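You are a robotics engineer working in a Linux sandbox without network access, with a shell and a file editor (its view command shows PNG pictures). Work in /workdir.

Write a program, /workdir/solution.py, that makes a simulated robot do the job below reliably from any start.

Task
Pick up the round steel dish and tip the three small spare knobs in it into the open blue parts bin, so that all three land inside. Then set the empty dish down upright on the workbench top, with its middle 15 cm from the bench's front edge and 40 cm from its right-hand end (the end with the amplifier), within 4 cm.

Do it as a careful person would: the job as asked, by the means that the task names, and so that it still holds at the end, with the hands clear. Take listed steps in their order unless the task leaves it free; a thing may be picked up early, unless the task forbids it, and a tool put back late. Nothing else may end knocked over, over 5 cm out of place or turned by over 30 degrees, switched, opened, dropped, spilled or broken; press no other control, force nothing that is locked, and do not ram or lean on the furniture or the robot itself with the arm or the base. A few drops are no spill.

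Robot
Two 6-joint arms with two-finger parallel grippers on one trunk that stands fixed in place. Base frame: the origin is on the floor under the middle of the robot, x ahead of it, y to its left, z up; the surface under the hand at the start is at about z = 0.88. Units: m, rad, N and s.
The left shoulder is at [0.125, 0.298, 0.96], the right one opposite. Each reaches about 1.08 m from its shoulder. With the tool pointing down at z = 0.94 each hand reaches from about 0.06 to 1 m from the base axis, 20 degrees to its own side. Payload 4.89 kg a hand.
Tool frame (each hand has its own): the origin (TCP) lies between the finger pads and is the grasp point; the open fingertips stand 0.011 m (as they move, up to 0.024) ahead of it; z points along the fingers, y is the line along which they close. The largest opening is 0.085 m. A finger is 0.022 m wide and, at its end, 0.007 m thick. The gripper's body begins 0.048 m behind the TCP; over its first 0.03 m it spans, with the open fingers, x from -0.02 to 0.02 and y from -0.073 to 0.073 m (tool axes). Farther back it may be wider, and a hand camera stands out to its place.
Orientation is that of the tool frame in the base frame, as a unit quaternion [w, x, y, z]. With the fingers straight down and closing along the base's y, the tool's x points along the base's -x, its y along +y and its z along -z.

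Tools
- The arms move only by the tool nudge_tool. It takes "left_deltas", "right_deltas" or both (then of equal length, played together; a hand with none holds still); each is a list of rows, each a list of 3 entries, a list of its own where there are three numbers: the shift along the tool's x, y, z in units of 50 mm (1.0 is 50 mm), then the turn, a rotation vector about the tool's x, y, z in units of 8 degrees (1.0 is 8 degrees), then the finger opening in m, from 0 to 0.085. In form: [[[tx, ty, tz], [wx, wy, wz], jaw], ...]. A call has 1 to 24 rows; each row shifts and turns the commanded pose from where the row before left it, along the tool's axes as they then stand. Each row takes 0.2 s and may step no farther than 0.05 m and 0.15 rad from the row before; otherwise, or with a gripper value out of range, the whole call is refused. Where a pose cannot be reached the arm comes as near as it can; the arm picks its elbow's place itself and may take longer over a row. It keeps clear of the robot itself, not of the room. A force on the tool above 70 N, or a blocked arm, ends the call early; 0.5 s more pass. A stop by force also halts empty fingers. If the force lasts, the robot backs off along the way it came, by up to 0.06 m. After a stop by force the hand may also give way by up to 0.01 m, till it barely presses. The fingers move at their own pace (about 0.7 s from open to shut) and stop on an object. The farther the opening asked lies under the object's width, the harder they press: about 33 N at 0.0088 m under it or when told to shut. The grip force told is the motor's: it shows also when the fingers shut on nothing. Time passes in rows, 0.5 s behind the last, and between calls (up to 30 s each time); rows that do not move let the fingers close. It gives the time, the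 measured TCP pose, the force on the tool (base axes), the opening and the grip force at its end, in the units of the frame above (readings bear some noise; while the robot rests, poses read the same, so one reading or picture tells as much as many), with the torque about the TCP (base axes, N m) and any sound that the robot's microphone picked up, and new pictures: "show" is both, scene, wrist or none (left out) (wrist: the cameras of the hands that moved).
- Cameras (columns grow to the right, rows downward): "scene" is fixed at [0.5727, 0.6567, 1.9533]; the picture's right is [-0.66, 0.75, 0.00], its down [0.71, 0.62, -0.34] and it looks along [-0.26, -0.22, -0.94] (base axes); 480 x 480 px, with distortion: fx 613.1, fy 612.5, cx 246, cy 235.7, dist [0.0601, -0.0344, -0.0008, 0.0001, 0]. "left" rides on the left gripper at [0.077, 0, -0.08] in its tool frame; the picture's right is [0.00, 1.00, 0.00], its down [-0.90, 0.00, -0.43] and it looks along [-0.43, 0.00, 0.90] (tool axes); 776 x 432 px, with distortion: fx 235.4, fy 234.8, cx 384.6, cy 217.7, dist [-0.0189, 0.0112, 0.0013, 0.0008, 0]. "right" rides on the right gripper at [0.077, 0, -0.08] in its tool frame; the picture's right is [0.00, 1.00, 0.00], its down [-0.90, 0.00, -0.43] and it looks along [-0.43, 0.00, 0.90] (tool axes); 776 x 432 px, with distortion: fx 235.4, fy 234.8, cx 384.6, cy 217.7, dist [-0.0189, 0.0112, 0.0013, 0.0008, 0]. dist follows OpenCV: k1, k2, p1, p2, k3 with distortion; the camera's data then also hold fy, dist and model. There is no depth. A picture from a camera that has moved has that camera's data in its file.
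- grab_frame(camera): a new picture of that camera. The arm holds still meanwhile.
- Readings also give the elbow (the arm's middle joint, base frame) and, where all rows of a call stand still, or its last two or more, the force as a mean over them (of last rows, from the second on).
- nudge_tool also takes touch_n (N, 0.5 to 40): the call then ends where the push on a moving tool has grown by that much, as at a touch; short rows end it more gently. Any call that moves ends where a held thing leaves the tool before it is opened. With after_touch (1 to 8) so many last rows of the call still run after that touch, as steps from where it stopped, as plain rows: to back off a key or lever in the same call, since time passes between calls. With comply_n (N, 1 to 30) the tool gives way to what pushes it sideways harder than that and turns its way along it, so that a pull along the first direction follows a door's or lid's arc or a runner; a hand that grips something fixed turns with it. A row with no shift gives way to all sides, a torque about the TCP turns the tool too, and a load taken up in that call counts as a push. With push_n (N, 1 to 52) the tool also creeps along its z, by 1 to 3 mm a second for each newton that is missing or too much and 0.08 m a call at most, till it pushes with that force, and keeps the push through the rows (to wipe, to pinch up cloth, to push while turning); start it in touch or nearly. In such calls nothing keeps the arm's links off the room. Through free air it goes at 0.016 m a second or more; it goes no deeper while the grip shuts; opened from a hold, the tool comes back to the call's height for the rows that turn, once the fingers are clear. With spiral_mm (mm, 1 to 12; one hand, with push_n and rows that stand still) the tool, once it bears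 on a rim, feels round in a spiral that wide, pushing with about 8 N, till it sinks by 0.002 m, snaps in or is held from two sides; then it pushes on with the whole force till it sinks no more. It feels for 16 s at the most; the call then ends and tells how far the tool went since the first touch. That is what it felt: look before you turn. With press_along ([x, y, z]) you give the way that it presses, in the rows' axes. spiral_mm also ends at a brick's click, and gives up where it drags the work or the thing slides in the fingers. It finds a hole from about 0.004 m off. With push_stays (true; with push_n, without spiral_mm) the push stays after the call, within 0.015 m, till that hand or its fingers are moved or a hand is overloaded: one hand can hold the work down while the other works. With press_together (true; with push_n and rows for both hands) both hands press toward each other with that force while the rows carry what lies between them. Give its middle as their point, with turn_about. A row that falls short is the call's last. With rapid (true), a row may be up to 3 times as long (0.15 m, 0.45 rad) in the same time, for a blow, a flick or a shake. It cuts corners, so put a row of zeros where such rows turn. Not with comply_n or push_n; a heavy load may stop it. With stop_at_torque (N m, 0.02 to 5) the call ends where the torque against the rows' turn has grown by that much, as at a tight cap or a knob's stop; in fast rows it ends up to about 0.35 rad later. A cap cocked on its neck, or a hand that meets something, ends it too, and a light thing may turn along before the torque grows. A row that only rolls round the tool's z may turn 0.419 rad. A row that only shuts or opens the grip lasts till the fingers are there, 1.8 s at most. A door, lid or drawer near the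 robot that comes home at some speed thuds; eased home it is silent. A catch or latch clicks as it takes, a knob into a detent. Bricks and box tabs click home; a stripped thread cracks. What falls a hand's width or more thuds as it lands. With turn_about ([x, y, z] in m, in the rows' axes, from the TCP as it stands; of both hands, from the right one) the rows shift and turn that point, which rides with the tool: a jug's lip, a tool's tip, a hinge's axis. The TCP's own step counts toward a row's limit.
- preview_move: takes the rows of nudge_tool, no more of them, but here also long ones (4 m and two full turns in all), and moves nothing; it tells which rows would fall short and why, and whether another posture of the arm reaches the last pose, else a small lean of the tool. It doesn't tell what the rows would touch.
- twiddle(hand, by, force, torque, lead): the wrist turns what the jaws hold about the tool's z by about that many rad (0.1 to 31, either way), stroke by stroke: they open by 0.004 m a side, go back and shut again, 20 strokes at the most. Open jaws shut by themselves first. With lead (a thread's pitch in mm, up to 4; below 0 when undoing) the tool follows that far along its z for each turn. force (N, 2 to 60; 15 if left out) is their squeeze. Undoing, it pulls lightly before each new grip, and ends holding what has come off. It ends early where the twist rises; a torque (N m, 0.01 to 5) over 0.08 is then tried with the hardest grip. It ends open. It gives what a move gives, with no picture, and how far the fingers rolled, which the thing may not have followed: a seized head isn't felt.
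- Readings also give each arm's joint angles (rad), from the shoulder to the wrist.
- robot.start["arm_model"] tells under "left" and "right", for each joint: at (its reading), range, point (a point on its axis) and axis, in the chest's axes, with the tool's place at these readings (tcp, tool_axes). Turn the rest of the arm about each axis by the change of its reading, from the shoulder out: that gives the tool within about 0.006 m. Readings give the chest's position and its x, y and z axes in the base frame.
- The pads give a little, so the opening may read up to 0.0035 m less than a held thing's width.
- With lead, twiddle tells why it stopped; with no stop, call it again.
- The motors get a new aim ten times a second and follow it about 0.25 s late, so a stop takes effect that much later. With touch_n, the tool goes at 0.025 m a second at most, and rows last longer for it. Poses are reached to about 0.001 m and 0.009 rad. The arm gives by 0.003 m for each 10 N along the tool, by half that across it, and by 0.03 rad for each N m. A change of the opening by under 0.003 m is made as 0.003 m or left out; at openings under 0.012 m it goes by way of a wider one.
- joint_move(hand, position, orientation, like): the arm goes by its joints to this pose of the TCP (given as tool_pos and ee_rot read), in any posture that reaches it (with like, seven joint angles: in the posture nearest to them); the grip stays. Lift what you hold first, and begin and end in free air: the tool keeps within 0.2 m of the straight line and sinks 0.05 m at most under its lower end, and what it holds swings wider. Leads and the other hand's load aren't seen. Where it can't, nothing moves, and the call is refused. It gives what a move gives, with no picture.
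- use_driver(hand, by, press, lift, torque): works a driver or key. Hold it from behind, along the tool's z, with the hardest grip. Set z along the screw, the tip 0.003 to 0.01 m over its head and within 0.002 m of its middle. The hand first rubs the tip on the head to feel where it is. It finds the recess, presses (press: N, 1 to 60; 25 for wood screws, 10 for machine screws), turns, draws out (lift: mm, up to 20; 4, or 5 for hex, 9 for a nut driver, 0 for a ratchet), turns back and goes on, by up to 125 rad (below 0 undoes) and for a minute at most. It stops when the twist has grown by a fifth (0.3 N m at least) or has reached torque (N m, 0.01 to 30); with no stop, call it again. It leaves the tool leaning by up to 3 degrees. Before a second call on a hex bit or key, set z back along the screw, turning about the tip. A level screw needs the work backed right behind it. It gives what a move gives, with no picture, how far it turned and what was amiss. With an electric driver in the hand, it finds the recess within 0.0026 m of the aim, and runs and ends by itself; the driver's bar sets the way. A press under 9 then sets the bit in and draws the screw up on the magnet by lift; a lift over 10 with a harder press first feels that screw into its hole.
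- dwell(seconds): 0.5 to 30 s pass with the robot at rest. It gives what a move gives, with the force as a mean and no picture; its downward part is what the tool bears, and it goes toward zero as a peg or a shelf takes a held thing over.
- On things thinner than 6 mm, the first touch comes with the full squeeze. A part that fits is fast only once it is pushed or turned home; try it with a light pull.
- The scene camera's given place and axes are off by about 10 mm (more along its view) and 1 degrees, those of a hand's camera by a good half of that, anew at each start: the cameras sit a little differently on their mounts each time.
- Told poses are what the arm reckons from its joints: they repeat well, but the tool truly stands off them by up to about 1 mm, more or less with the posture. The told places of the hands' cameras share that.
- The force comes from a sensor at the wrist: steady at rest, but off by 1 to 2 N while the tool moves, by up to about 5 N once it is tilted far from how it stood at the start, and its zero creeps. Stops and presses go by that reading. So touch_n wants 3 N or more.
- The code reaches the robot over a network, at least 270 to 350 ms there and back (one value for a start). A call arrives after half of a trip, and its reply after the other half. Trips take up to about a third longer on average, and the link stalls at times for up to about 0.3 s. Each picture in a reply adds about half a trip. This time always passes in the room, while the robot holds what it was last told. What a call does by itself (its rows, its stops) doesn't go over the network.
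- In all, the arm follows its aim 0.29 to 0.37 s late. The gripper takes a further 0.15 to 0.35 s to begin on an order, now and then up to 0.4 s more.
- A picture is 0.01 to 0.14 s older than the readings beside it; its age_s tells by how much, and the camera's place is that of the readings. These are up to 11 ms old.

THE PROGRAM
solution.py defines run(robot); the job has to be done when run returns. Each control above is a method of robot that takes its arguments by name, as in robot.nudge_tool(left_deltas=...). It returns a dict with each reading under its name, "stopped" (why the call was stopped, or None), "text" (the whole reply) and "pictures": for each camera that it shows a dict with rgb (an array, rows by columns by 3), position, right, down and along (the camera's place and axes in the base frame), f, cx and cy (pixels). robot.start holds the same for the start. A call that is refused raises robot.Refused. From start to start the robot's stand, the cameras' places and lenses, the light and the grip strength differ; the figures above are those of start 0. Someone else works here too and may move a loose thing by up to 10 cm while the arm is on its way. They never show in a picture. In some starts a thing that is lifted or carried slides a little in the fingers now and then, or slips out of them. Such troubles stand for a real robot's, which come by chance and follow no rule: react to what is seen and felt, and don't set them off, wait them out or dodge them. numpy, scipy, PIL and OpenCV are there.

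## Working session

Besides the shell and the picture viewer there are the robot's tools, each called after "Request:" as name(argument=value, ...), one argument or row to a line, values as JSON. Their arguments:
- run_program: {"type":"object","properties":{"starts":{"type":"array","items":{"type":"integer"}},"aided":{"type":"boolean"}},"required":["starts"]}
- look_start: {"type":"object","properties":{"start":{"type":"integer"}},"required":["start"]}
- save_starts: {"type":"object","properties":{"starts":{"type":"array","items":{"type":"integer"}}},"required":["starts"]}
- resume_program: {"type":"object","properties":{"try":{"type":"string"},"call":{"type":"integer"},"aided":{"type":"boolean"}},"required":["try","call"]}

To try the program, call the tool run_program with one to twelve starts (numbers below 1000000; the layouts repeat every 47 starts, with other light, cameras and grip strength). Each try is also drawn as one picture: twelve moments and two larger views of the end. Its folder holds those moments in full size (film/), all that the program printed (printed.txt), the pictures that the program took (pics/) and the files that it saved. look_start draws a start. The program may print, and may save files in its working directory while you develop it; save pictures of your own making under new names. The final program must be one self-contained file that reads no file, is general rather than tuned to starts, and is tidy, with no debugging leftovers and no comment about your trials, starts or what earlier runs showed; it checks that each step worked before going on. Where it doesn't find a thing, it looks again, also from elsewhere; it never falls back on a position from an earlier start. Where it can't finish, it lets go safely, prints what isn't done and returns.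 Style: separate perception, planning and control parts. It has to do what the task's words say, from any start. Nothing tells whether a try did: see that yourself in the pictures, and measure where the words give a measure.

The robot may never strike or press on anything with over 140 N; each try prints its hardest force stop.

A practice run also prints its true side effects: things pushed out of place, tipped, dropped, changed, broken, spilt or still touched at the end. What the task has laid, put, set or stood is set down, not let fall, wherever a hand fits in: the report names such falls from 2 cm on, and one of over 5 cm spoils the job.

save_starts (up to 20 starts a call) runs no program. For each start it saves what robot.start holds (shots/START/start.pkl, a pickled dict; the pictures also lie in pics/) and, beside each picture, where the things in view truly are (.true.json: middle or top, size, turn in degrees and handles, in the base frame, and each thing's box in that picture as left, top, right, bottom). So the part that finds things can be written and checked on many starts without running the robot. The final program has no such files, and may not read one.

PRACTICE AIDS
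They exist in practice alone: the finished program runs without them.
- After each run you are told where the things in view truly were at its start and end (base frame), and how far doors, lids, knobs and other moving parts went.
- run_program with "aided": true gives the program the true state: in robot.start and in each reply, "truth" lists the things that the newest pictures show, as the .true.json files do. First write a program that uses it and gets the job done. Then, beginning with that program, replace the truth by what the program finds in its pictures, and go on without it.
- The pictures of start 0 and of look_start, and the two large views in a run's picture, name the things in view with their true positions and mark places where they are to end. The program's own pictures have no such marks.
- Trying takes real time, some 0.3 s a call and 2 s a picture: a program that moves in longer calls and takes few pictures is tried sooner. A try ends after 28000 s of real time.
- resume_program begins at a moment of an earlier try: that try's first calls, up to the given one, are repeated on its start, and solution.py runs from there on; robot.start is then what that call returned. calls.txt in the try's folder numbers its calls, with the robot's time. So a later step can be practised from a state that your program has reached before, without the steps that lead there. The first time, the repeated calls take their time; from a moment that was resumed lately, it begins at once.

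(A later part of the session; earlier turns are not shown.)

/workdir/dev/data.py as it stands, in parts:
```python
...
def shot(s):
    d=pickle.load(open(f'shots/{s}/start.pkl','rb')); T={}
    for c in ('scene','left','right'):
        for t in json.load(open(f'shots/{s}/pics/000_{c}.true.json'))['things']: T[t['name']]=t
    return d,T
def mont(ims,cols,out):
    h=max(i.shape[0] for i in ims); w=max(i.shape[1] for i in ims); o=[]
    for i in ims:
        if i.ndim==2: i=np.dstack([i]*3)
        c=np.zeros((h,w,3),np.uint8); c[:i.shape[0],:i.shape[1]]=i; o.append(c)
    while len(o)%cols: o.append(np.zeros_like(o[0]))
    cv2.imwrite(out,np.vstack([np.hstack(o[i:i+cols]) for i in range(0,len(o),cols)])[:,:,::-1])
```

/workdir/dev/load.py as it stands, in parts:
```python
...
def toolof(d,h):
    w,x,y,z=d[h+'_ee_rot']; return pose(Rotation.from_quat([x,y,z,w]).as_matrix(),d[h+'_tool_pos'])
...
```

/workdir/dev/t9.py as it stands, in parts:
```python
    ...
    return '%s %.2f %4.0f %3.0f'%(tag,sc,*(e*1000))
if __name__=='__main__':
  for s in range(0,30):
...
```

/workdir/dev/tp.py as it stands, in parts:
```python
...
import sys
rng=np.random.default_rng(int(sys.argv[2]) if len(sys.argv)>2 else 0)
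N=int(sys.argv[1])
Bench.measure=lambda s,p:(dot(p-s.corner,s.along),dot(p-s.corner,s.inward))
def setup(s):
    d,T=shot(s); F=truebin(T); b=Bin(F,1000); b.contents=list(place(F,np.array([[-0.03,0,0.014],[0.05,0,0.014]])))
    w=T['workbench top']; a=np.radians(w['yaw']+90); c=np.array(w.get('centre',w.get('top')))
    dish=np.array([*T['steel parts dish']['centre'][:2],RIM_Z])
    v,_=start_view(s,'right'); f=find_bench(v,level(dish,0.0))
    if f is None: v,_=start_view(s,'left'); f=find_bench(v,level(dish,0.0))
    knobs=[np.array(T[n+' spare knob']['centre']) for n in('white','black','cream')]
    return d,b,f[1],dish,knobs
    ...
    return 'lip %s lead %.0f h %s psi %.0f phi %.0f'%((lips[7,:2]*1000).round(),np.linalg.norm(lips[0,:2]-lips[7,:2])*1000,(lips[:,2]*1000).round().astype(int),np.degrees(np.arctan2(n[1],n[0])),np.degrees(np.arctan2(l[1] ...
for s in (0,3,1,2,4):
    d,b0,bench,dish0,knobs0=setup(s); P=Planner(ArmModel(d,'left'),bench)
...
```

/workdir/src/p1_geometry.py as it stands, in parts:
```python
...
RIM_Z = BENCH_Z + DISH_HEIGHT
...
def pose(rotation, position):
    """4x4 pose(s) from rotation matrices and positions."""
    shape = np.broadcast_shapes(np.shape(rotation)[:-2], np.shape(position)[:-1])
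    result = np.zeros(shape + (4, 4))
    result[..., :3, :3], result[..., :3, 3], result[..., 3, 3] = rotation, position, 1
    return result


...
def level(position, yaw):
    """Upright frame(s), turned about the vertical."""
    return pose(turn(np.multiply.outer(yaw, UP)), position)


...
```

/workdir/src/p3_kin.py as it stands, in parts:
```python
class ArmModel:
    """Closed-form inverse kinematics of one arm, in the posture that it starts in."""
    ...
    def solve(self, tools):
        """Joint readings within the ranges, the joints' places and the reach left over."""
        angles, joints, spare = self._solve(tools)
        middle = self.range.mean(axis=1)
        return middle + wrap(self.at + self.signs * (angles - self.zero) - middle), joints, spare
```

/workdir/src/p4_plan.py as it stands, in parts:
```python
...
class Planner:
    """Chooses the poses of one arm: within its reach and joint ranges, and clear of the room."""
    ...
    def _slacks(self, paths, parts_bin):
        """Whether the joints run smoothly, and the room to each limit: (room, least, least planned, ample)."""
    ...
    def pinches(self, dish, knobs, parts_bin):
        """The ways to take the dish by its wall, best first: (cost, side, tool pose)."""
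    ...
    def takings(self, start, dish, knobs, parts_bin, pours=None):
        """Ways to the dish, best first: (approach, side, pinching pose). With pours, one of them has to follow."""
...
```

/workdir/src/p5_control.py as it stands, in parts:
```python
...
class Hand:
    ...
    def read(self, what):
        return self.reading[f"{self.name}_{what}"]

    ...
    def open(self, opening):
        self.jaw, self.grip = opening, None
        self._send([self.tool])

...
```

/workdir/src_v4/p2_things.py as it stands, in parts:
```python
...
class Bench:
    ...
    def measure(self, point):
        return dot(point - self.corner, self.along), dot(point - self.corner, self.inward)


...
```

Request:
run_program(
  starts=[100,101,102,103,104,205,306,407,508,609,710,811],
  aided=false,
)

```text
start 100: the program ran to its end; ended at 73 s after 34 calls; force stops 0; side effects: none; picture: runs/020_start100/film.png
truly, at the start (base frame, m): steel parts dish middle [0.771, 0.007, 0.901], turned -135.0 degrees; knob bin middle [0.955, 0.177, 0.942], turned -45.0 degrees; white spare knob middle [0.788, 0.025, 0.901], turned -135.0 degrees; black spare knob middle [0.771, -0.021, 0.901], turned -135.0 degrees; cream spare knob middle [0.742, 0.007, 0.901], turned -135.0 degrees; workbench top top [1.057, -0.124, 0.88], turned -135.0 degrees
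truly, at the end (base frame, m): steel parts dish middle [0.613, -0.152, 0.901], turned -143.0 degrees; knob bin middle [0.955, 0.177, 0.942], turned -45.0 degrees; white spare knob middle [0.923, 0.227, 0.895], turned -83.0 degrees; black spare knob middle [0.925, 0.187, 0.891], turned -65.0 degrees; cream spare knob middle [0.892, 0.165, 0.891], turned 83.0 degrees; workbench top top [1.057, -0.124, 0.88], turned -135.0 degrees; gold spare knob middle [0.99, 0.212, 0.891], turned -135.0 degrees; brown spare knob middle [0.933, 0.156, 0.891], turned -135.0 degrees; blue plectrum middle [1.145, 0.141, 0.881], turned -35.0 degrees; red plectrum middle [1.173, 0.164, 0.881], turned -105.0 degrees; wire offcut middle [1.182, 0.077, 0.882], turned -95.0 degrees; desoldering wick middle [1.241, 0.193, 0.884], turned -65.0 degrees; green nine-volt battery middle [1.039, -0.079, 0.888], turned -120.0 degrees; guitar lead plug middle [1.288, 0.135, 0.887], turned -44.0 degrees; red hookup wire middle [1.317, 0.292, 0.908], turned -135.0 degrees
truly, parts that move: battery test key slides from 0 (shut) to 2 (open) mm: -0 at the start, -0 to -0 on the way, -0 at the end; second bench drawer slides from 0 (shut) to 360 (open) mm: 0 at the start, 0 to 0 on the way, 0 at the end; tuner switch turns from -14 (shut) to 14 (open) degrees: -14 at the start, -14 to -14 on the way, -14 at the end
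Done: the three knobs are in the bin and the empty dish stands at its place.

start 101: the program ran to its end; ended at 81 s after 65 calls; force stops 0; side effects: parts dish was dropped, not set down; picture: runs/020_start101/film.png
truly, at the start (base frame, m): steel parts dish middle [0.735, 0.043, 0.901], turned -135.0 degrees; knob bin middle [0.919, 0.212, 0.942], turned -45.0 degrees; white spare knob middle [0.753, 0.06, 0.901], turned -135.0 degrees; black spare knob middle [0.735, 0.014, 0.901], turned -135.0 degrees; cream spare knob middle [0.707, 0.043, 0.901], turned -135.0 degrees; workbench top top [1.022, -0.088, 0.88], turned -135.0 degrees
truly, at the end (base frame, m): steel parts dish middle [0.812, 0.081, 0.901], turned -99.0 degrees; knob bin middle [0.936, 0.226, 0.942], turned -41.0 degrees; white spare knob middle [0.661, -0.196, 0.887], turned -115.0 degrees; black spare knob middle [0.766, -0.062, 0.887], turned -129.0 degrees; cream spare knob middle [0.792, 0.04, 0.901], turned -81.0 degrees; workbench top top [1.022, -0.088, 0.88], turned -135.0 degrees; spare guitar neck middle [0.756, -0.203, 0.89], turned -135.0 degrees; top bench drawer middle [0.541, -0.215, 0.76], slid to 0.0 (shut 0.0, open 0.36); soft cleaning sponge middle [0.831, -0.385, 0.895]; sanding block middle [0.743, -0.474, 0.895], turned -55.0 degrees; white scratchplate middle [0.977, -0.227, 0.881], turned -135.0 degrees; rosewood offcut middle [0.615, -0.544, 0.886], turned -130.0 degrees; green nine-volt battery middle [1.003, -0.044, 0.888], turned -120.0 degrees; second bench drawer middle [0.541, -0.215, 0.615], slid to 0.0 (shut 0.0, open 0.36)
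truly, parts that move: battery test key slides from 0 (shut) to 2 (open) mm: -0 at the start, -0 to -0 on the way, -0 at the end; top bench drawer slides from 0 (shut) to 360 (open) mm: 0 at the start, 0 to 0 on the way, 0 at the end; second bench drawer slides from 0 (shut) to 360 (open) mm: 0 at the start, 0 to 0 on the way, 0 at the end
Trouble: the dish slipped out of the fingers.
Trouble: no way is found to lay a knob in the dish.
Trouble: no way is found to lay a knob in the dish.
Trouble: no way is found to lay a knob in the dish.
Trouble: no way is found to lay a knob in the dish.
Trouble: no way is found to lay a knob in the dish.
Trouble: no way is found to lay a knob in the dish.
Trouble: no way is found to lay a knob in the dish.
Trouble: no way is found to lay a knob in the dish.
Trouble: no way is found to lay a knob in the dish.
Trouble: no way is found to lay a knob in the dish.
Trouble: no way is found to lay a knob in the dish.
Trouble: no way is found to lay a knob in the dish.
Trouble: no way is found to lay a knob in the dish.
Trouble: no way is found to lay a knob in the dish.
Trouble: no way is found to lay a knob in the dish.
Not done: the three knobs are not all seen in the bin.
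Not done: the empty dish is not seen standing at its place on the bench.

start 102: the program ran to its end; ended at 66 s after 32 calls; force stops 0; side effects: none; picture: runs/020_start102/film.png
truly, at the start (base frame, m): steel parts dish middle [0.44, 0.5, 0.901], turned -90.0 degrees; knob bin middle [0.45, 0.75, 0.942], turned 0.0 degrees; white spare knob middle [0.44, 0.525, 0.901], turned -90.0 degrees; black spare knob middle [0.46, 0.48, 0.901], turned -90.0 degrees; cream spare knob middle [0.42, 0.48, 0.901], turned -90.0 degrees; workbench top top [0.735, 0.61, 0.88], turned -90.0 degrees
truly, at the end (base frame, m): steel parts dish middle [0.444, 0.274, 0.901], turned -90.0 degrees; knob bin middle [0.45, 0.75, 0.942], turned 0.0 degrees; white spare knob middle [0.501, 0.655, 0.891], turned -173.0 degrees; black spare knob middle [0.485, 0.709, 0.895], turned -72.0 degrees; cream spare knob middle [0.408, 0.67, 0.895], turned -146.0 degrees; workbench top top [0.735, 0.61, 0.88], turned -90.0 degrees; brown spare knob middle [0.45, 0.72, 0.891], turned -90.0 degrees; gold spare knob middle [0.45, 0.8, 0.891], turned -90.0 degrees; blue plectrum middle [0.61, 0.859, 0.881], turned 10.0 degrees; red plectrum middle [0.614, 0.895, 0.881], turned -60.0 degrees; green nine-volt battery middle [0.691, 0.628, 0.888], turned -75.0 degrees; desoldering wick middle [0.642, 0.964, 0.884], turned -20.0 degrees; battery test key middle [0.772, 0.705, 0.909], slid to -0.0 (shut 0.0, open 0.002); battery tester middle [0.79, 0.74, 0.893], turned -90.0 degrees
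truly, parts that move: battery test key slides from 0 (shut) to 2 (open) mm: -0 at the start, -0 to -0 on the way, -0 at the end
Done: the three knobs are in the bin and the empty dish stands at its place.

start 103: the program ran to its end; ended at 78 s after 36 calls; force stops 0; side effects: none; picture: runs/020_start103/film.png
truly, at the start (base frame, m): steel parts dish middle [0.7, 0.007, 0.901], turned -135.0 degrees; knob bin middle [0.884, 0.177, 0.942], turned -45.0 degrees; white spare knob middle [0.718, 0.025, 0.901], turned -135.0 degrees; black spare knob middle [0.7, -0.021, 0.901], turned -135.0 degrees; cream spare knob middle [0.672, 0.007, 0.901], turned -135.0 degrees; workbench top top [0.986, -0.124, 0.88], turned -135.0 degrees
truly, at the end (base frame, m): steel parts dish middle [0.548, -0.157, 0.901], turned -123.0 degrees; knob bin middle [0.884, 0.177, 0.942], turned -45.0 degrees; white spare knob middle [0.801, 0.169, 0.895], turned -171.0 degrees; black spare knob middle [0.874, 0.215, 0.895], turned -97.0 degrees; cream spare knob middle [0.833, 0.161, 0.891], turned -155.0 degrees; workbench top top [0.986, -0.124, 0.88], turned -135.0 degrees; gold spare knob middle [0.919, 0.212, 0.891], turned -135.0 degrees; brown spare knob middle [0.863, 0.156, 0.891], turned -135.0 degrees; blue plectrum middle [1.074, 0.141, 0.881], turned -35.0 degrees; red plectrum middle [1.103, 0.163, 0.881], turned -105.0 degrees; wire offcut middle [1.112, 0.077, 0.882], turned -95.0 degrees; desoldering wick middle [1.171, 0.193, 0.884], turned -65.0 degrees; green nine-volt battery middle [0.968, -0.079, 0.888], turned -120.0 degrees
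truly, parts that move: battery test key slides from 0 (shut) to 2 (open) mm: -0 at the start, -0 to -0 on the way, -0 at the end; second bench drawer slides from 0 (shut) to 360 (open) mm: 0 at the start, 0 to 0 on the way, 0 at the end
Done: the three knobs are in the bin and the empty dish stands at its place.

start 104: the program ran to its end; ended at 74 s after 35 calls; force stops 0; side effects: none; picture: runs/020_start104/film.png
truly, at the start (base frame, m): steel parts dish middle [0.44, 0.45, 0.901], turned -90.0 degrees; knob bin middle [0.45, 0.7, 0.942], turned 0.0 degrees; white spare knob middle [0.44, 0.475, 0.901], turned -90.0 degrees; black spare knob middle [0.46, 0.43, 0.901], turned -90.0 degrees; cream spare knob middle [0.42, 0.43, 0.901], turned -90.0 degrees; workbench top top [0.735, 0.56, 0.88], turned -90.0 degrees
truly, at the end (base frame, m): steel parts dish middle [0.444, 0.225, 0.901], turned -149.0 degrees; knob bin middle [0.45, 0.7, 0.942], turned 0.0 degrees; white spare knob middle [0.469, 0.657, 0.891], turned 178.0 degrees; black spare knob middle [0.502, 0.697, 0.891], turned 160.0 degrees; cream spare knob middle [0.505, 0.625, 0.895], turned -123.0 degrees; workbench top top [0.735, 0.56, 0.88], turned -90.0 degrees; gold spare knob middle [0.45, 0.75, 0.891], turned -90.0 degrees; brown spare knob middle [0.448, 0.671, 0.891], turned -90.0 degrees; blue plectrum middle [0.61, 0.809, 0.881], turned 10.0 degrees; red plectrum middle [0.614, 0.845, 0.881], turned -60.0 degrees; desoldering wick middle [0.642, 0.914, 0.884], turned -20.0 degrees; green nine-volt battery middle [0.691, 0.578, 0.888], turned -75.0 degrees; red hookup wire middle [0.625, 1.038, 0.908], turned -90.0 degrees; battery tester middle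 [0.79, 0.69, 0.893], turned -90.0 degrees
truly, parts that move: battery test key slides from 0 (shut) to 2 (open) mm: -0 at the start, -0 to -0 on the way, -0 at the end
Done: the three knobs are in the bin and the empty dish stands at its place.

start 205: the program ran to its end; ended at 74 s after 34 calls; force stops 0; side effects: none; picture: runs/020_start205/film.png
truly, at the start (base frame, m): steel parts dish middle [0.735, 0.043, 0.901], turned -135.0 degrees; knob bin middle [0.919, 0.212, 0.942], turned -45.0 degrees; white spare knob middle [0.753, 0.06, 0.901], turned -135.0 degrees; black spare knob middle [0.735, 0.014, 0.901], turned -135.0 degrees; cream spare knob middle [0.707, 0.043, 0.901], turned -135.0 degrees; workbench top top [1.022, -0.088, 0.88], turned -135.0 degrees
truly, at the end (base frame, m): steel parts dish middle [0.577, -0.118, 0.901], turned -135.0 degrees; knob bin middle [0.919, 0.212, 0.942], turned -45.0 degrees; white spare knob middle [0.898, 0.264, 0.895], turned 132.0 degrees; black spare knob middle [0.849, 0.193, 0.895], turned 135.0 degrees; cream spare knob middle [0.875, 0.205, 0.891], turned 36.0 degrees; workbench top top [1.022, -0.088, 0.88], turned -135.0 degrees; gold spare knob middle [0.955, 0.248, 0.891], turned -135.0 degrees; brown spare knob middle [0.898, 0.191, 0.891], turned -135.0 degrees; blue plectrum middle [1.109, 0.177, 0.881], turned -35.0 degrees; red plectrum middle [1.138, 0.199, 0.881], turned -105.0 degrees; wire offcut middle [1.147, 0.112, 0.882], turned -95.0 degrees; desoldering wick middle [1.206, 0.228, 0.884], turned -65.0 degrees; green nine-volt battery middle [1.003, -0.044, 0.888], turned -120.0 degrees; battery test key middle [1.115, -0.047, 0.909], slid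 to -0.0 (shut 0.0, open 0.002); guitar lead plug middle [1.252, 0.171, 0.887], turned -44.0 degrees; red hookup wire middle [1.282, 0.328, 0.908], turned -135.0 degrees
truly, parts that move: battery test key slides from 0 (shut) to 2 (open) mm: -0 at the start, -0 to -0 on the way, -0 at the end; second bench drawer slides from 0 (shut) to 360 (open) mm: 0 at the start, 0 to 0 on the way, 0 at the end
Done: the three knobs are in the bin and the empty dish stands at its place.

start 306: the program ran to its end; ended at 74 s after 34 calls; force stops 0; side effects: none; picture: runs/020_start306/film.png
truly, at the start (base frame, m): steel parts dish middle [0.7, 0.007, 0.901], turned -135.0 degrees; knob bin middle [0.884, 0.177, 0.942], turned -45.0 degrees; white spare knob middle [0.718, 0.025, 0.901], turned -135.0 degrees; black spare knob middle [0.7, -0.021, 0.901], turned -135.0 degrees; cream spare knob middle [0.672, 0.007, 0.901], turned -135.0 degrees; workbench top top [0.986, -0.124, 0.88], turned -135.0 degrees
truly, at the end (base frame, m): steel parts dish middle [0.545, -0.15, 0.901], turned -143.0 degrees; knob bin middle [0.884, 0.177, 0.942], turned -45.0 degrees; white spare knob middle [0.939, 0.181, 0.895], turned -46.0 degrees; black spare knob middle [0.873, 0.174, 0.891], turned 174.0 degrees; cream spare knob middle [0.813, 0.159, 0.891], turned 48.0 degrees; workbench top top [0.986, -0.124, 0.88], turned -135.0 degrees; gold spare knob middle [0.919, 0.212, 0.891], turned -135.0 degrees; brown spare knob middle [0.864, 0.152, 0.891], turned -136.0 degrees; blue plectrum middle [1.074, 0.141, 0.881], turned -35.0 degrees; red plectrum middle [1.102, 0.164, 0.881], turned -105.0 degrees; wire offcut middle [1.112, 0.077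, 0.882], turned -95.0 degrees; desoldering wick middle [1.171, 0.193, 0.884], turned -65.0 degrees; green nine-volt battery middle [0.968, -0.079, 0.888], turned -120.0 degrees; battery test key middle [1.08, -0.083, 0.909], slid to -0.0 (shut 0.0, open 0.002); red hookup wire middle [1.246, 0.292, 0.908], turned -135.0 degrees; battery tester middle [1.117, -0.07, 0.893], turned -135.0 degrees
truly, parts that move: battery test key slides from 0 (shut) to 2 (open) mm: -0 at the start, -0 to -0 on the way, -0 at the end; second bench drawer slides from 0 (shut) to 360 (open) mm: 0 at the start, 0 to 0 on the way, 0 at the end
Done: the three knobs are in the bin and the empty dish stands at its place.

start 407: the program ran to its end; ended at 101 s after 53 calls; force stops 0; side effects: none; picture: runs/020_start407/film.png
truly, at the start (base frame, m): steel parts dish middle [0.44, 0.5, 0.901], turned -90.0 degrees; knob bin middle [0.45, 0.75, 0.942], turned 0.0 degrees; white spare knob middle [0.44, 0.525, 0.901], turned -90.0 degrees; black spare knob middle [0.46, 0.48, 0.901], turned -90.0 degrees; cream spare knob middle [0.42, 0.48, 0.901], turned -90.0 degrees; workbench top top [0.735, 0.61, 0.88], turned -90.0 degrees
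truly, at the end (base frame, m): steel parts dish middle [0.444, 0.277, 0.901], turned 7.0 degrees; knob bin middle [0.45, 0.75, 0.942], turned 0.0 degrees; white spare knob middle [0.428, 0.762, 0.891], turned 130.0 degrees; black spare knob middle [0.43, 0.72, 0.895], turned -33.0 degrees; cream spare knob middle [0.473, 0.681, 0.895], turned -16.0 degrees; workbench top top [0.735, 0.61, 0.88], turned -90.0 degrees; brown spare knob middle [0.454, 0.716, 0.891], turned -91.0 degrees; gold spare knob middle [0.45, 0.8, 0.891], turned -90.0 degrees; blue plectrum middle [0.61, 0.859, 0.881], turned 10.0 degrees; red plectrum middle [0.614, 0.895, 0.881], turned -60.0 degrees; wire offcut middle [0.682, 0.84, 0.882], turned -50.0 degrees; green nine-volt battery middle [0.691, 0.628, 0.888], turned -75.0 degrees; desoldering wick middle [0.642, 0.964, 0.884], turned -20.0 degrees
truly, parts that move: battery test key slides from 0 (shut) to 2 (open) mm: -0 at the start, -0 to -0 on the way, -0 at the end
Trouble: the dish has slid 17 mm in the fingers.
Done: the three knobs are in the bin and the empty dish stands at its place.

start 508: the program ran to its end; ended at 174 s after 110 calls; force stops 0; side effects: none; picture: runs/020_start508/film.png
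truly, at the start (base frame, m): steel parts dish middle [0.7, 0.007, 0.901], turned -135.0 degrees; knob bin middle [0.884, 0.177, 0.942], turned -45.0 degrees; white spare knob middle [0.718, 0.025, 0.901], turned -135.0 degrees; black spare knob middle [0.7, -0.021, 0.901], turned -135.0 degrees; cream spare knob middle [0.672, 0.007, 0.901], turned -135.0 degrees; workbench top top [0.986, -0.124, 0.88], turned -135.0 degrees
truly, at the end (base frame, m): steel parts dish middle [0.541, -0.158, 0.901], turned -124.0 degrees; knob bin middle [0.884, 0.177, 0.942], turned -45.0 degrees; white spare knob middle [0.845, 0.2, 0.891], turned -153.0 degrees; black spare knob middle [0.873, 0.195, 0.891], turned -89.0 degrees; cream spare knob middle [0.838, 0.17, 0.891], turned 47.0 degrees; workbench top top [0.986, -0.124, 0.88], turned -135.0 degrees; gold spare knob middle [0.919, 0.212, 0.891], turned -135.0 degrees; brown spare knob middle [0.863, 0.156, 0.891], turned -135.0 degrees; blue plectrum middle [1.074, 0.141, 0.881], turned -35.0 degrees; red plectrum middle [1.102, 0.164, 0.881], turned -105.0 degrees; wire offcut middle [1.112, 0.077, 0.882], turned -95.0 degrees; desoldering wick middle [1.171, 0.193, 0.884], turned -65.0 degrees; green nine-volt battery middle [0.968, -0.079, 0.888], turned -120.0 degrees
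truly, parts that move: battery test key slides from 0 (shut) to 2 (open) mm: -0 at the start, -0 to -0 on the way, -0 at the end; second bench drawer slides from 0 (shut) to 360 (open) mm: 0 at the start, 0 to 0 on the way, 0 at the end
Trouble: the dish has slid 10 mm in the fingers.
Trouble: the dish slipped out of the fingers.
Trouble: the dish slipped out of the fingers.
Trouble: the dish slipped out of the fingers.
Done: the three knobs are in the bin and the empty dish stands at its place.

start 609: the program ran to its end; ended at 167 s after 110 calls; force stops 0; side effects: none; picture: runs/020_start609/film.png
truly, at the start (base frame, m): steel parts dish middle [0.7, 0.007, 0.901], turned -135.0 degrees; knob bin middle [0.884, 0.177, 0.942], turned -45.0 degrees; white spare knob middle [0.718, 0.025, 0.901], turned -135.0 degrees; black spare knob middle [0.7, -0.021, 0.901], turned -135.0 degrees; cream spare knob middle [0.672, 0.007, 0.901], turned -135.0 degrees; workbench top top [0.986, -0.124, 0.88], turned -135.0 degrees
truly, at the end (base frame, m): steel parts dish middle [0.577, -0.211, 0.901], turned -127.0 degrees; knob bin middle [0.884, 0.177, 0.942], turned -45.0 degrees; white spare knob middle [0.864, 0.184, 0.891], turned -147.0 degrees; black spare knob middle [0.787, 0.135, 0.891], turned -51.0 degrees; cream spare knob middle [0.823, 0.161, 0.891], turned 60.0 degrees; workbench top top [0.986, -0.124, 0.88], turned -135.0 degrees; spare guitar neck middle [0.72, -0.238, 0.89], turned -135.0 degrees
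truly, parts that move: battery test key slides from 0 (shut) to 2 (open) mm: -0 at the start, -0 to -0 on the way, -0 at the end; second bench drawer slides from 0 (shut) to 360 (open) mm: 0 at the start, 0 to 0 on the way, 0 at the end
Trouble: the dish has slid 23 mm in the fingers.
Trouble: the dish slipped out of the fingers.
Trouble: the dish has slid 10 mm in the fingers.
Trouble: the dish slipped out of the fingers.
Trouble: no way is found to the dish.
Trouble: no way is found to the dish.
Trouble: no way is found to the dish.
Trouble: no way is found to the dish.
Trouble: no way is found to the dish.
Trouble: no way is found to the dish.
Trouble: no way is found to the dish.
Trouble: no way is found to the dish.
Trouble: no way is found to the dish.
Trouble: no way is found to the dish.
Trouble: no way is found to the dish.
Trouble: no way is found to the dish.
Not done: the three knobs are not all seen in the bin.
Not done: the empty dish is not seen standing at its place on the bench.

start 710: the program ran to its end; ended at 70 s after 34 calls; force stops 0; side effects: none; picture: runs/020_start710/film.png
truly, at the start (base frame, m): steel parts dish middle [0.44, 0.45, 0.901], turned -90.0 degrees; knob bin middle [0.45, 0.7, 0.942], turned 0.0 degrees; white spare knob middle [0.44, 0.475, 0.901], turned -90.0 degrees; black spare knob middle [0.46, 0.43, 0.901], turned -90.0 degrees; cream spare knob middle [0.42, 0.43, 0.901], turned -90.0 degrees; workbench top top [0.735, 0.56, 0.88], turned -90.0 degrees
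truly, at the end (base frame, m): steel parts dish middle [0.446, 0.227, 0.901], turned -119.0 degrees; knob bin middle [0.45, 0.7, 0.942], turned 0.0 degrees; white spare knob middle [0.474, 0.604, 0.891], turned -155.0 degrees; black spare knob middle [0.451, 0.772, 0.895], turned -115.0 degrees; cream spare knob middle [0.485, 0.737, 0.891], turned 159.0 degrees; workbench top top [0.735, 0.56, 0.88], turned -90.0 degrees; gold spare knob middle [0.45, 0.75, 0.891], turned -90.0 degrees; brown spare knob middle [0.45, 0.67, 0.891], turned -90.0 degrees; blue plectrum middle [0.61, 0.809, 0.881], turned 10.0 degrees; red plectrum middle [0.614, 0.845, 0.881], turned -60.0 degrees; desoldering wick middle [0.642, 0.914, 0.884], turned -20.0 degrees; green nine-volt battery middle [0.691, 0.578, 0.888], turned -75.0 degrees; red hookup wire middle [0.625, 1.038, 0.908], turned -90.0 degrees; battery tester middle [0.79, 0.69, 0.893], turned -90.0 degrees
truly, parts that move: battery test key slides from 0 (shut) to 2 (open) mm: -0 at the start, -0 to -0 on the way, -0 at the end
Done: the three knobs are in the bin and the empty dish stands at its place.

start 811: the program ran to its end; ended at 74 s after 34 calls; force stops 0; side effects: none; picture: runs/020_start811/film.png
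truly, at the start (base frame, m): steel parts dish middle [0.735, 0.043, 0.901], turned -135.0 degrees; knob bin middle [0.919, 0.212, 0.942], turned -45.0 degrees; white spare knob middle [0.753, 0.06, 0.901], turned -135.0 degrees; black spare knob middle [0.735, 0.014, 0.901], turned -135.0 degrees; cream spare knob middle [0.707, 0.043, 0.901], turned -135.0 degrees; workbench top top [1.022, -0.088, 0.88], turned -135.0 degrees
truly, at the end (base frame, m): steel parts dish middle [0.579, -0.118, 0.901], turned -133.0 degrees; knob bin middle [0.919, 0.212, 0.942], turned -45.0 degrees; white spare knob middle [0.902, 0.258, 0.891], turned 53.0 degrees; black spare knob middle [0.842, 0.181, 0.891], turned -126.0 degrees; cream spare knob middle [0.885, 0.108, 0.891], turned -148.0 degrees; workbench top top [1.022, -0.088, 0.88], turned -135.0 degrees; gold spare knob middle [0.955, 0.248, 0.891], turned -135.0 degrees; brown spare knob middle [0.898, 0.191, 0.891], turned -135.0 degrees; blue plectrum middle [1.109, 0.177, 0.881], turned -35.0 degrees; red plectrum middle [1.138, 0.199, 0.881], turned -105.0 degrees; wire offcut middle [1.147, 0.112, 0.882], turned -95.0 degrees; desoldering wick middle [1.206, 0.228, 0.884], turned -65.0 degrees; green nine-volt battery middle [1.003, -0.044, 0.888], turned -120.0 degrees; battery test key middle [1.115, -0.047, 0.909], slid to -0.0 (shut 0.0, open 0.002); red hookup wire middle [1.282, 0.328, 0.908], turned -135.0 degrees; battery tester middle [1.153, -0.035, 0.893], turned -135.0 degrees
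truly, parts that move: battery test key slides from 0 (shut) to 2 (open) mm: -0 at the start, -0 to -0 on the way, -0 at the end; second bench drawer slides from 0 (shut) to 360 (open) mm: 0 at the start, 0 to 0 on the way, 0 at the end
Done: the three knobs are in the bin and the empty dish stands at its place.
```

View /workdir/runs/020_start101/film.png

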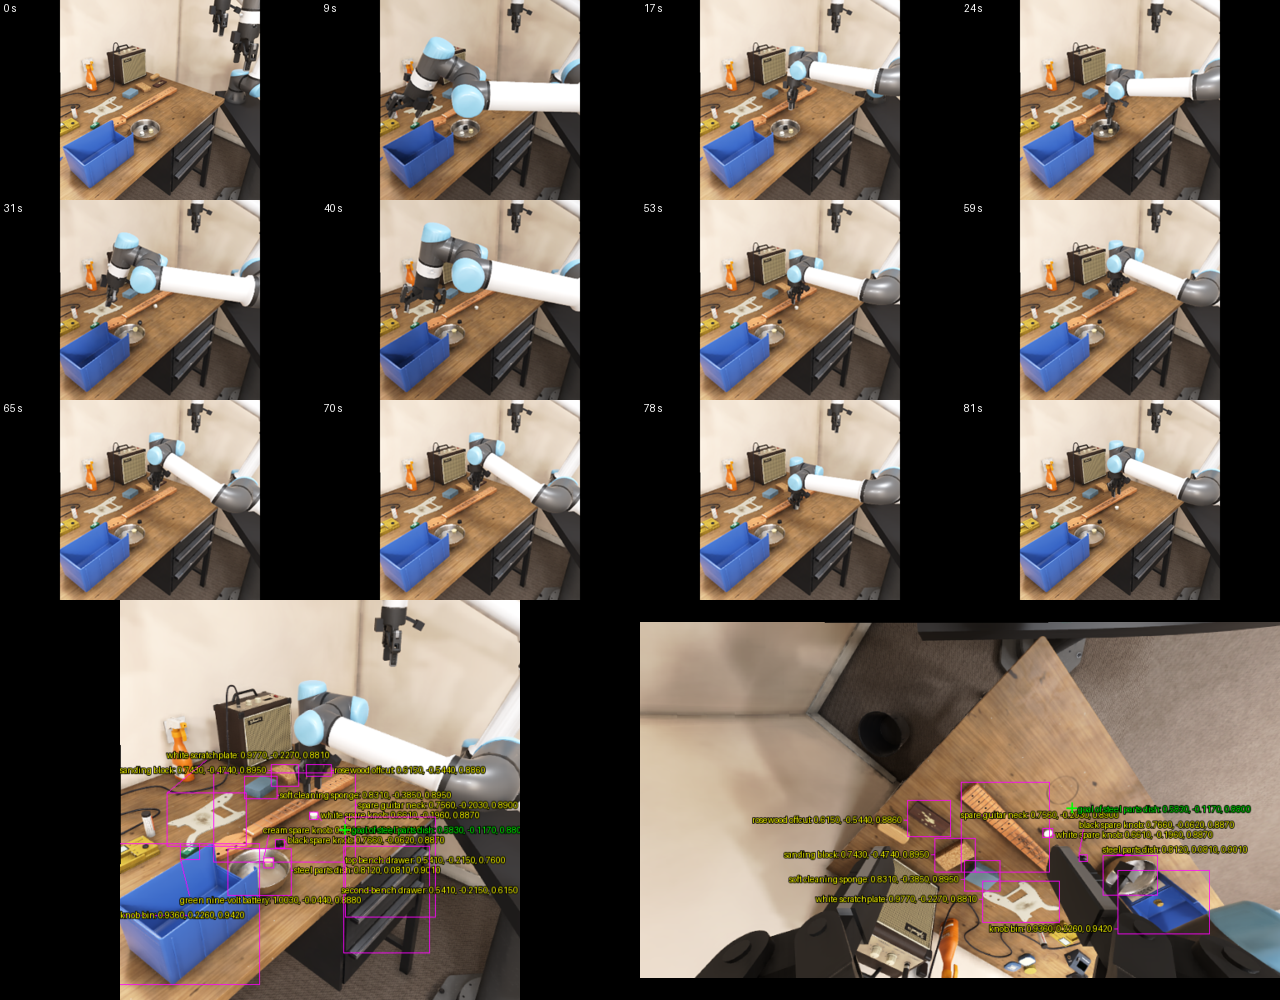

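View /workdir/runs/020_start609/film.png

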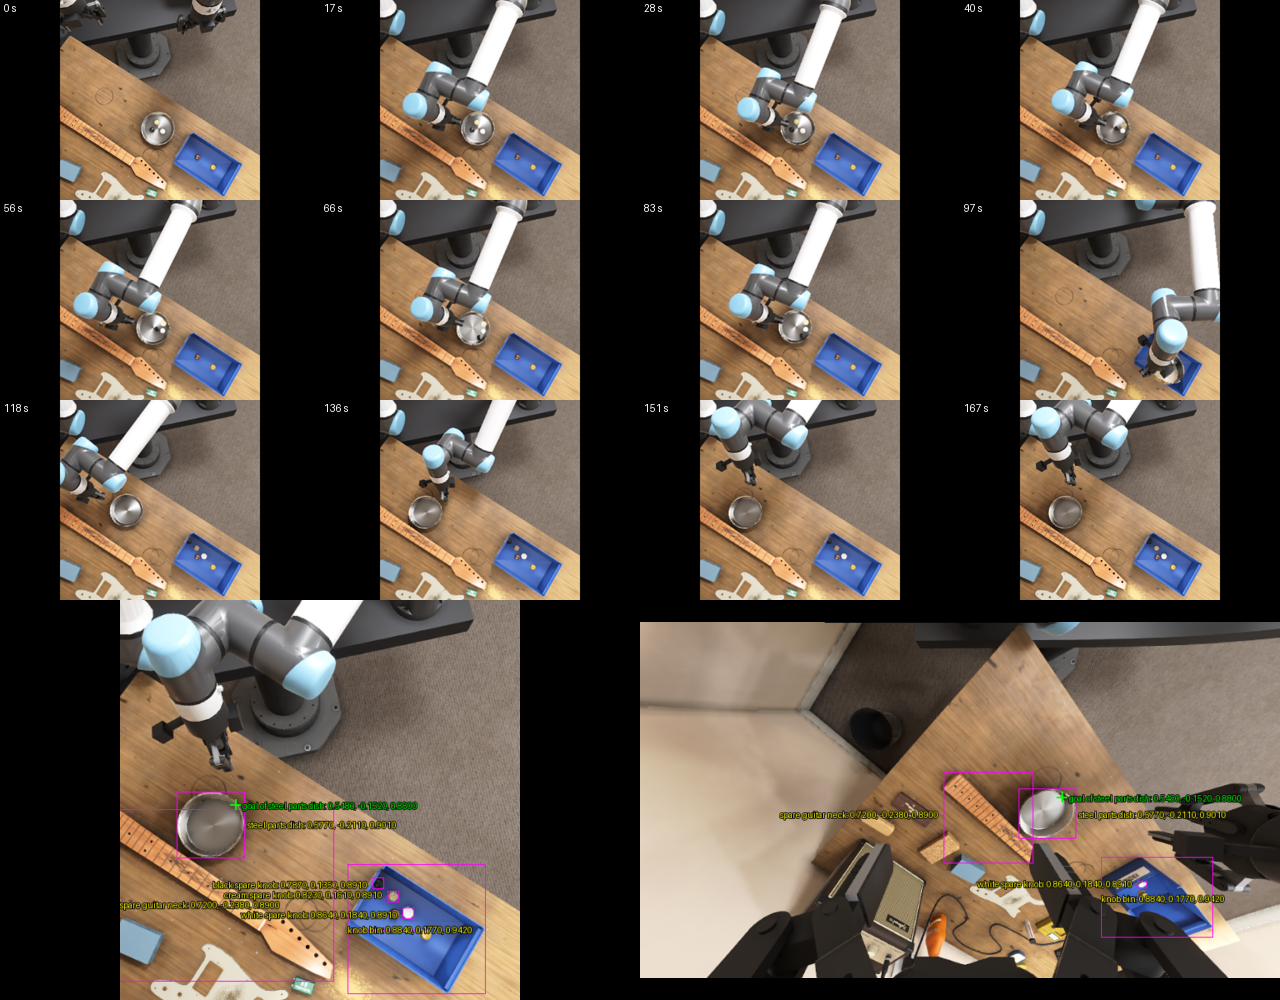

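```bash
cd /workdir/runs/020_start101; ls . pics; cut -c1-230 calls.txt | head -70
```

```text
.:
calls.txt
film
film.png
pics
printed.txt
solution.py

pics:
000_left.json
000_left.png
000_right.json
000_right.png
000_scene.json
000_scene.png
005_left.json
005_left.png
009_left.json
009_left.png
015_left.json
015_left.png
022_left.json
022_left.png
026_left.json
026_left.png
029_left.json
029_left.png
034_left.json
034_left.png
043_left.json
043_left.png
045_left.json
045_left.png
047_left.json
047_left.png
049_left.json
049_left.png
051_left.json
051_left.png
054_left.json
054_left.png
056_left.json
056_left.png
058_left.json
058_left.png
060_left.json
060_left.png
062_left.json
062_left.png
064_left.json
064_left.png
066_left.json
066_left.png
068_left.json
068_left.png
071_left.json
071_left.png
1 4.2 s nudge_tool
2 4.5 s preview_move
3 9.4 s nudge_tool
4 9.7 s grab_frame
5 11.7 s preview_move
6 17.4 s nudge_tool
7 17.7 s grab_frame
8 19.4 s nudge_tool
9 22.1 s nudge_tool
10 23.8 s nudge_tool
11 25.7 s nudge_tool
12 26.0 s grab_frame
13 27.5 s preview_move
14 31.4 s nudge_tool
15 33.9 s nudge_tool
16 34.2 s preview_move
17 35.3 s nudge_tool
18 35.6 s grab_frame
19 36.0 s preview_move
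20 39.9 s nudge_tool
21 40.2 s grab_frame
22 40.9 s preview_move
23 42.8 s nudge_tool
24 43.0 s grab_frame
25 43.5 s preview_move
26 47.3 s nudge_tool
27 50.8 s nudge_tool
28 51.1 s grab_frame
29 52.8 s nudge_tool
30 55.3 s nudge_tool
31 57.4 s nudge_tool
32 59.3 s nudge_tool
33 59.6 s preview_move
34 61.0 s nudge_tool
35 61.3 s grab_frame
36 61.7 s preview_move
37 62.0 s grab_frame
38 62.4 s preview_move
39 62.7 s grab_frame
40 63.1 s preview_move
41 63.4 s grab_frame
42 63.8 s preview_move
43 64.1 s grab_frame
44 64.6 s preview_move
45 64.8 s grab_frame
46 65.3 s preview_move
47 65.5 s grab_frame
48 66.0 s preview_move
49 66.3 s grab_frame
50 66.7 s preview_move
51 67.0 s grab_frame
52 67.4 s preview_move
53 67.7 s grab_frame
54 68.1 s preview_move
55 68.4 s grab_frame
56 68.8 s preview_move
57 69.1 s grab_frame
58 69.5 s preview_move
59 69.8 s grab_frame
60 70.2 s preview_move
61 70.5 s grab_frame
62 74.8 s nudge_tool
63 78.1 s nudge_tool
64 79.6 s nudge_tool
65 81.1 s nudge_tool
```

```bash
cd /workdir/runs/020_start609; sed -n 60,112p calls.txt | tr '\n' ';'; ls pics | grep json | tr '\n' ' '; cat pics/$(ls pics | grep json | tail -1); cd /workdir; cat dev/data.py; ls shots | tr '\n' ' '
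```

```text
60 120.7 s nudge_tool;61 121.0 s preview_move;62 122.4 s nudge_tool;63 122.8 s grab_frame;64 123.3 s preview_move;65 127.5 s nudge_tool;66 127.9 s grab_frame;67 128.8 s preview_move;68 131.0 s nudge_tool;69 131.4 s grab_frame;70 133.2 s nudge_tool;71 136.0 s nudge_tool;72 137.8 s nudge_tool;73 139.4 s nudge_tool;74 141.2 s nudge_tool;75 141.6 s preview_move;76 142.9 s nudge_tool;77 143.3 s grab_frame;78 144.3 s preview_move;79 145.7 s nudge_tool;80 146.0 s grab_frame;81 146.5 s preview_move;82 147.9 s nudge_tool;83 148.3 s grab_frame;84 148.8 s preview_move;85 150.0 s nudge_tool;86 150.3 s grab_frame;87 150.9 s preview_move;88 152.1 s nudge_tool;89 152.4 s grab_frame;90 153.0 s preview_move;91 154.2 s nudge_tool;92 154.5 s grab_frame;93 155.0 s preview_move;94 156.3 s nudge_tool;95 156.6 s grab_frame;96 157.2 s preview_move;97 158.3 s nudge_tool;98 158.7 s grab_frame;99 159.2 s preview_move;100 160.4 s nudge_tool;101 160.8 s grab_frame;102 161.3 s preview_move;103 162.5 s nudge_tool;104 162.8 s grab_frame;105 163.4 s preview_move;106 164.6 s nudge_tool;107 164.9 s grab_frame;108 165.4 s preview_move;109 166.6 s nudge_tool;110 166.9 s grab_frame;000_left.json 000_right.json 000_scene.json 005_left.json 009_left.json 015_left.json 020_left.json 027_left.json 031_left.json 035_left.json 041_left.json 045_left.json 049_left.json 053_left.json 056_left.json 063_left.json 067_left.json 073_left.json 080_left.json 084_left.json 087_left.json 096_left.json 100_left.json 103_left.json 106_left.json 110_left.json 113_left.json 116_left.json 119_left.json 123_left.json 126_left.json 129_left.json 132_left.json {"position": [0.4583, -0.1952, 1.1958], "right": [-0.9405, 0.0029, -0.3396], "down": [-0.1423, 0.9046, 0.4018], "along": [0.3084, 0.4262, -0.8504], "f": 235.4, "cx":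 384.6, "cy": 217.7, "fy": 234.8, "dist": [-0.0189, 0.0112, 0.0013, 0.0008, 0], "model": "radial", "age_s": 0.039}import pickle,json,glob,re,time,sys,os
import numpy as np, cv2
np.set_printoptions(precision=3,suppress=True,linewidth=200)
def shot(s):
    d=pickle.load(open(f'shots/{s}/start.pkl','rb')); T={}
    for c in ('scene','left','right'):
        for t in json.load(open(f'shots/{s}/pics/000_{c}.true.json'))['things']: T[t['name']]=t
    return d,T
def mont(ims,cols,out):
    h=max(i.shape[0] for i in ims); w=max(i.shape[1] for i in ims); o=[]
    for i in ims:
        if i.ndim==2: i=np.dstack([i]*3)
        c=np.zeros((h,w,3),np.uint8); c[:i.shape[0],:i.shape[1]]=i; o.append(c)
    while len(o)%cols: o.append(np.zeros_like(o[0]))
    cv2.imwrite(out,np.vstack([np.hstack(o[i:i+cols]) for i in range(0,len(o),cols)])[:,:,::-1])
0 1 10 11 12 13 14 15 16 17 18 19 2 20 21 22 23 24 25 26 27 28 29 3 4 5 6 7 8 9 
```

```bash
cd /workdir; cat > dev/t10.py <<'E'
exec(open('dev/tp.py').read().split("for s in (0,3,1,2,4)")[0].replace("N=int(sys.argv[1])","N=1").replace("int(sys.argv[2]) if len(sys.argv)>2 else 0","0"))
def tool_from_json(f):
    p=json.load(open(f)); A=np.array([p['right'],p['down'],p['along']]).T
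    d,T=shot(0); q=d['pictures']['left']; A0=np.array([q['right'],q['down'],q['along']]).T
    M=np.linalg.inv(pose(A0,np.array(q['position'])))@toolof(d,'left')
    X=pose(A,np.array(p['position']))@M; X[:3,:3]=Rotation.from_matrix(X[:3,:3]).as_matrix(); return X
if __name__=='__main__':
  for s in range(5): print(s,shot(s)[1]['steel parts dish']['centre'])
  s=[s for s in range(5) if abs(shot(s)[1]['steel parts dish']['centre'][0]-0.7)<0.01][0]
  d,b,bench,dish,knobs=setup(s); P=Planner(ArmModel(d,'left'),bench)
  D=level(np.array([0.577,-0.211,RIM_Z]),0.0); print(bench.measure(D[:3,3]))
  pin=P.pinches(D,[],b); print(len(pin))
  for f in ('087','096','100','103','132'):
    t=tool_from_json(f'runs/020_start609/pics/{f}_left.json'); print(f,t[:3,3],t[:3,2],P.model.solve(t)[0])
    sm,sl=P._slacks(np.array([t,t]),b); print([round(float(x[0][0]),3) for x in sl],[x[1] for x in sl])
    print('takings',len(list(itertools.islice(P.takings(t,D,[],b),5))))
  for c,side,t in pin: print(round(c,2),side,t[:3,3],P.model.solve(t)[0])
E
python dev/t10.py
```

```text
0 [0.44, 0.45, 0.901]
1 [0.771, 0.007, 0.901]
2 [0.735, 0.043, 0.901]
3 [0.44, 0.5, 0.901]
4 [0.7, 0.007, 0.901]
(np.float64(0.3798115386673606), np.float64(0.21488494402169217))
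34
087 [ 0.49  -0.108  1.004] [ 0.336 -0.063 -0.94 ] [0.755 0.359 1.619 2.275 1.756 2.125]
[0.253, 0.983, 0.929, 0.62, 1.244, 0.078, 0.12] [0.003, 0.28, 0.04, 0.19, 0.04, 0.012, -0.008]
takings 5
096 [ 0.485 -0.12   1.005] [ 0.338 -0.006 -0.941] [0.792 0.394 1.555 2.201 1.81  2.328]
[0.234, 0.972, 0.727, 0.639, 1.308, 0.075, 0.121] [0.003, 0.28, 0.04, 0.19, 0.04, 0.012, -0.008]
takings 5
100 [ 0.485 -0.12   1.045] [ 0.338 -0.006 -0.941] [0.792 0.364 1.489 2.105 1.81  2.327]
[0.216, 0.972, 0.727, 0.639, 1.373, 0.075, 0.161] [0.003, 0.28, 0.04, 0.19, 0.04, 0.012, -0.008]
takings 5
103 [ 0.485 -0.12   1.085] [ 0.338 -0.006 -0.941] [0.792 0.342 1.415 2.009 1.81  2.328]
[0.196, 0.972, 0.727, 0.639, 1.447, 0.075, 0.201] [0.003, 0.28, 0.04, 0.19, 0.04, 0.012, -0.008]
takings 5
132 [ 0.486 -0.12   1.12 ] [ 0.338 -0.006 -0.941] [0.792 0.331 1.34  1.922 1.809 2.327]
[0.176, 0.972, 0.728, 0.639, 1.522, 0.075, 0.236] [0.003, 0.28, 0.04, 0.19, 0.04, 0.012, -0.008]
takings 5
0.0 1 [ 0.613 -0.149  0.92 ] [ 0.523  0.753  1.136  1.888  1.222 -0.001]
0.0 1 [ 0.602 -0.144  0.92 ] [0.526 0.696 1.253 2.013 1.227 0.188]
0.0 1 [ 0.589 -0.14   0.92 ] [0.536 0.648 1.354 2.13  1.245 0.382]
0.0 1 [ 0.577 -0.139  0.92 ] [0.553 0.61  1.437 2.236 1.275 0.581]
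0.0 1 [ 0.565 -0.14   0.92 ] [0.577 0.58  1.502 2.326 1.318 0.782]
0.0 1 [ 0.552 -0.144  0.92 ] [0.607 0.56  1.549 2.398 1.372 0.985]
0.0 1 [ 0.541 -0.149  0.92 ] [0.643 0.549 1.577 2.449 1.436 1.189]
0.0 1 [ 0.531 -0.156  0.92 ] [0.683 0.548 1.585 2.476 1.506 1.392]
0.0 1 [ 0.522 -0.165  0.92 ] [0.724 0.556 1.574 2.478 1.58  1.595]
0.0 1 [ 0.515 -0.175  0.92 ] [0.765 0.572 1.543 2.455 1.653 1.798]
0.0 1 [ 0.51  -0.186  0.92 ] [0.803 0.597 1.495 2.408 1.721 2.001]
0.0 1 [ 0.506 -0.199  0.92 ] [0.837 0.63  1.429 2.338 1.783 2.203]
0.0 1 [ 0.505 -0.211  0.92 ] [0.864 0.67  1.346 2.248 1.834 2.404]
0.0 1 [ 0.506 -0.223  0.92 ] [0.885 0.718 1.246 2.14  1.874 2.604]
0.0 -1 [ 0.577 -0.139  0.92 ] [ 0.553  0.61   1.437  2.236  1.275 -2.561]
0.0 -1 [ 0.565 -0.14   0.92 ] [ 0.577  0.58   1.502  2.326  1.318 -2.359]
0.0 -1 [ 0.552 -0.144  0.92 ] [ 0.607  0.56   1.549  2.398  1.372 -2.156]
0.0 -1 [ 0.541 -0.149  0.92 ] [ 0.643  0.549  1.577  2.449  1.436 -1.953]
0.0 -1 [ 0.531 -0.156  0.92 ] [ 0.683  0.548  1.585  2.476  1.506 -1.749]
0.0 -1 [ 0.522 -0.165  0.92 ] [ 0.724  0.556  1.574  2.478  1.58  -1.546]
0.0 -1 [ 0.515 -0.175  0.92 ] [ 0.765  0.572  1.543  2.455  1.653 -1.343]
0.0 -1 [ 0.51  -0.186  0.92 ] [ 0.803  0.597  1.495  2.408  1.721 -1.141]
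0.0 -1 [ 0.506 -0.199  0.92 ] [ 0.837  0.63   1.429  2.338  1.783 -0.939]
0.0 -1 [ 0.505 -0.211  0.92 ] [ 0.864  0.67   1.346  2.248  1.834 -0.737]
0.0 -1 [ 0.506 -0.223  0.92 ] [ 0.885  0.718  1.246  2.14   1.874 -0.538]
0.0 -1 [ 0.51  -0.236  0.92 ] [ 0.9    0.773  1.131  2.018  1.901 -0.341]
0.0 -1 [ 0.515 -0.247  0.92 ] [ 0.908  0.837  0.998  1.885  1.916 -0.148]
0.0 1 [ 0.623 -0.156  0.92 ] [ 0.526  0.819  1.     1.757  1.227 -0.183]
0.04 -1 [ 0.589 -0.14   0.92 ] [ 0.536  0.648  1.354  2.13   1.245 -2.759]
0.13 1 [ 0.51  -0.236  0.92 ] [0.9   0.773 1.131 2.018 1.901 2.801]
0.46 -1 [ 0.522 -0.257  0.92 ] [0.909 0.911 0.844 1.742 1.92  0.039]
0.52 1 [ 0.632 -0.165  0.92 ] [ 0.534  0.896  0.844  1.62   1.242 -0.359]
0.54 -1 [ 0.632 -0.165  0.92 ] [0.534 0.896 0.844 1.62  1.242 2.783]
0.73 -1 [ 0.623 -0.156  0.92 ] [0.526 0.819 1.    1.757 1.227 2.958]
```

```bash
cd /workdir; python - <<'E'
exec(open('dev/data.py').read())
from PIL import Image
fs=['067','073','080','084','087','096']
mont([np.array(Image.open(f'runs/020_start609/pics/{f}_left.png').convert('RGB')) for f in fs],2,'dev/a.png')
for f in ['056','063']+fs+['100']: print(f,json.load(open(f'runs/020_start609/pics/{f}_left.json'))['position'])
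E
sed -n 40,78p runs/020_start609/calls.txt | tr '\n' ';'; ls runs/020_start609/film
```

```text
056 [0.5581, -0.0772, 1.0808]
063 [0.5734, -0.05, 1.026]
067 [0.7792, 0.083, 1.1768]
073 [0.7791, 0.086, 1.179]
080 [0.432, -0.1969, 1.0696]
084 [0.5514, -0.1489, 1.2609]
087 [0.4504, -0.1768, 1.0801]
096 [0.4578, -0.195, 1.0804]
100 [0.4579, -0.1952, 1.1205]
40 78.1 s nudge_tool;41 78.5 s grab_frame;42 79.3 s preview_move;43 80.7 s nudge_tool;44 81.0 s grab_frame;45 83.3 s nudge_tool;46 85.9 s nudge_tool;47 87.7 s nudge_tool;48 89.7 s nudge_tool;49 90.1 s grab_frame;50 91.8 s preview_move;51 97.2 s nudge_tool;52 97.5 s grab_frame;53 98.4 s preview_move;54 101.4 s nudge_tool;55 106.6 s nudge_tool;56 110.8 s nudge_tool;57 111.1 s grab_frame;58 111.9 s preview_move;59 117.6 s nudge_tool;60 120.7 s nudge_tool;61 121.0 s preview_move;62 122.4 s nudge_tool;63 122.8 s grab_frame;64 123.3 s preview_move;65 127.5 s nudge_tool;66 127.9 s grab_frame;67 128.8 s preview_move;68 131.0 s nudge_tool;69 131.4 s grab_frame;70 133.2 s nudge_tool;71 136.0 s nudge_tool;72 137.8 s nudge_tool;73 139.4 s nudge_tool;74 141.2 s nudge_tool;75 141.6 s preview_move;76 142.9 s nudge_tool;77 143.3 s grab_frame;78 144.3 s preview_move;00_0s.png
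01_17s.png
02_28s.png
03_40s.png
04_56s.png
05_66s.png
06_83s.png
07_97s.png
08_118s.png
09_136s.png
10_151s.png
11_167s.png
```

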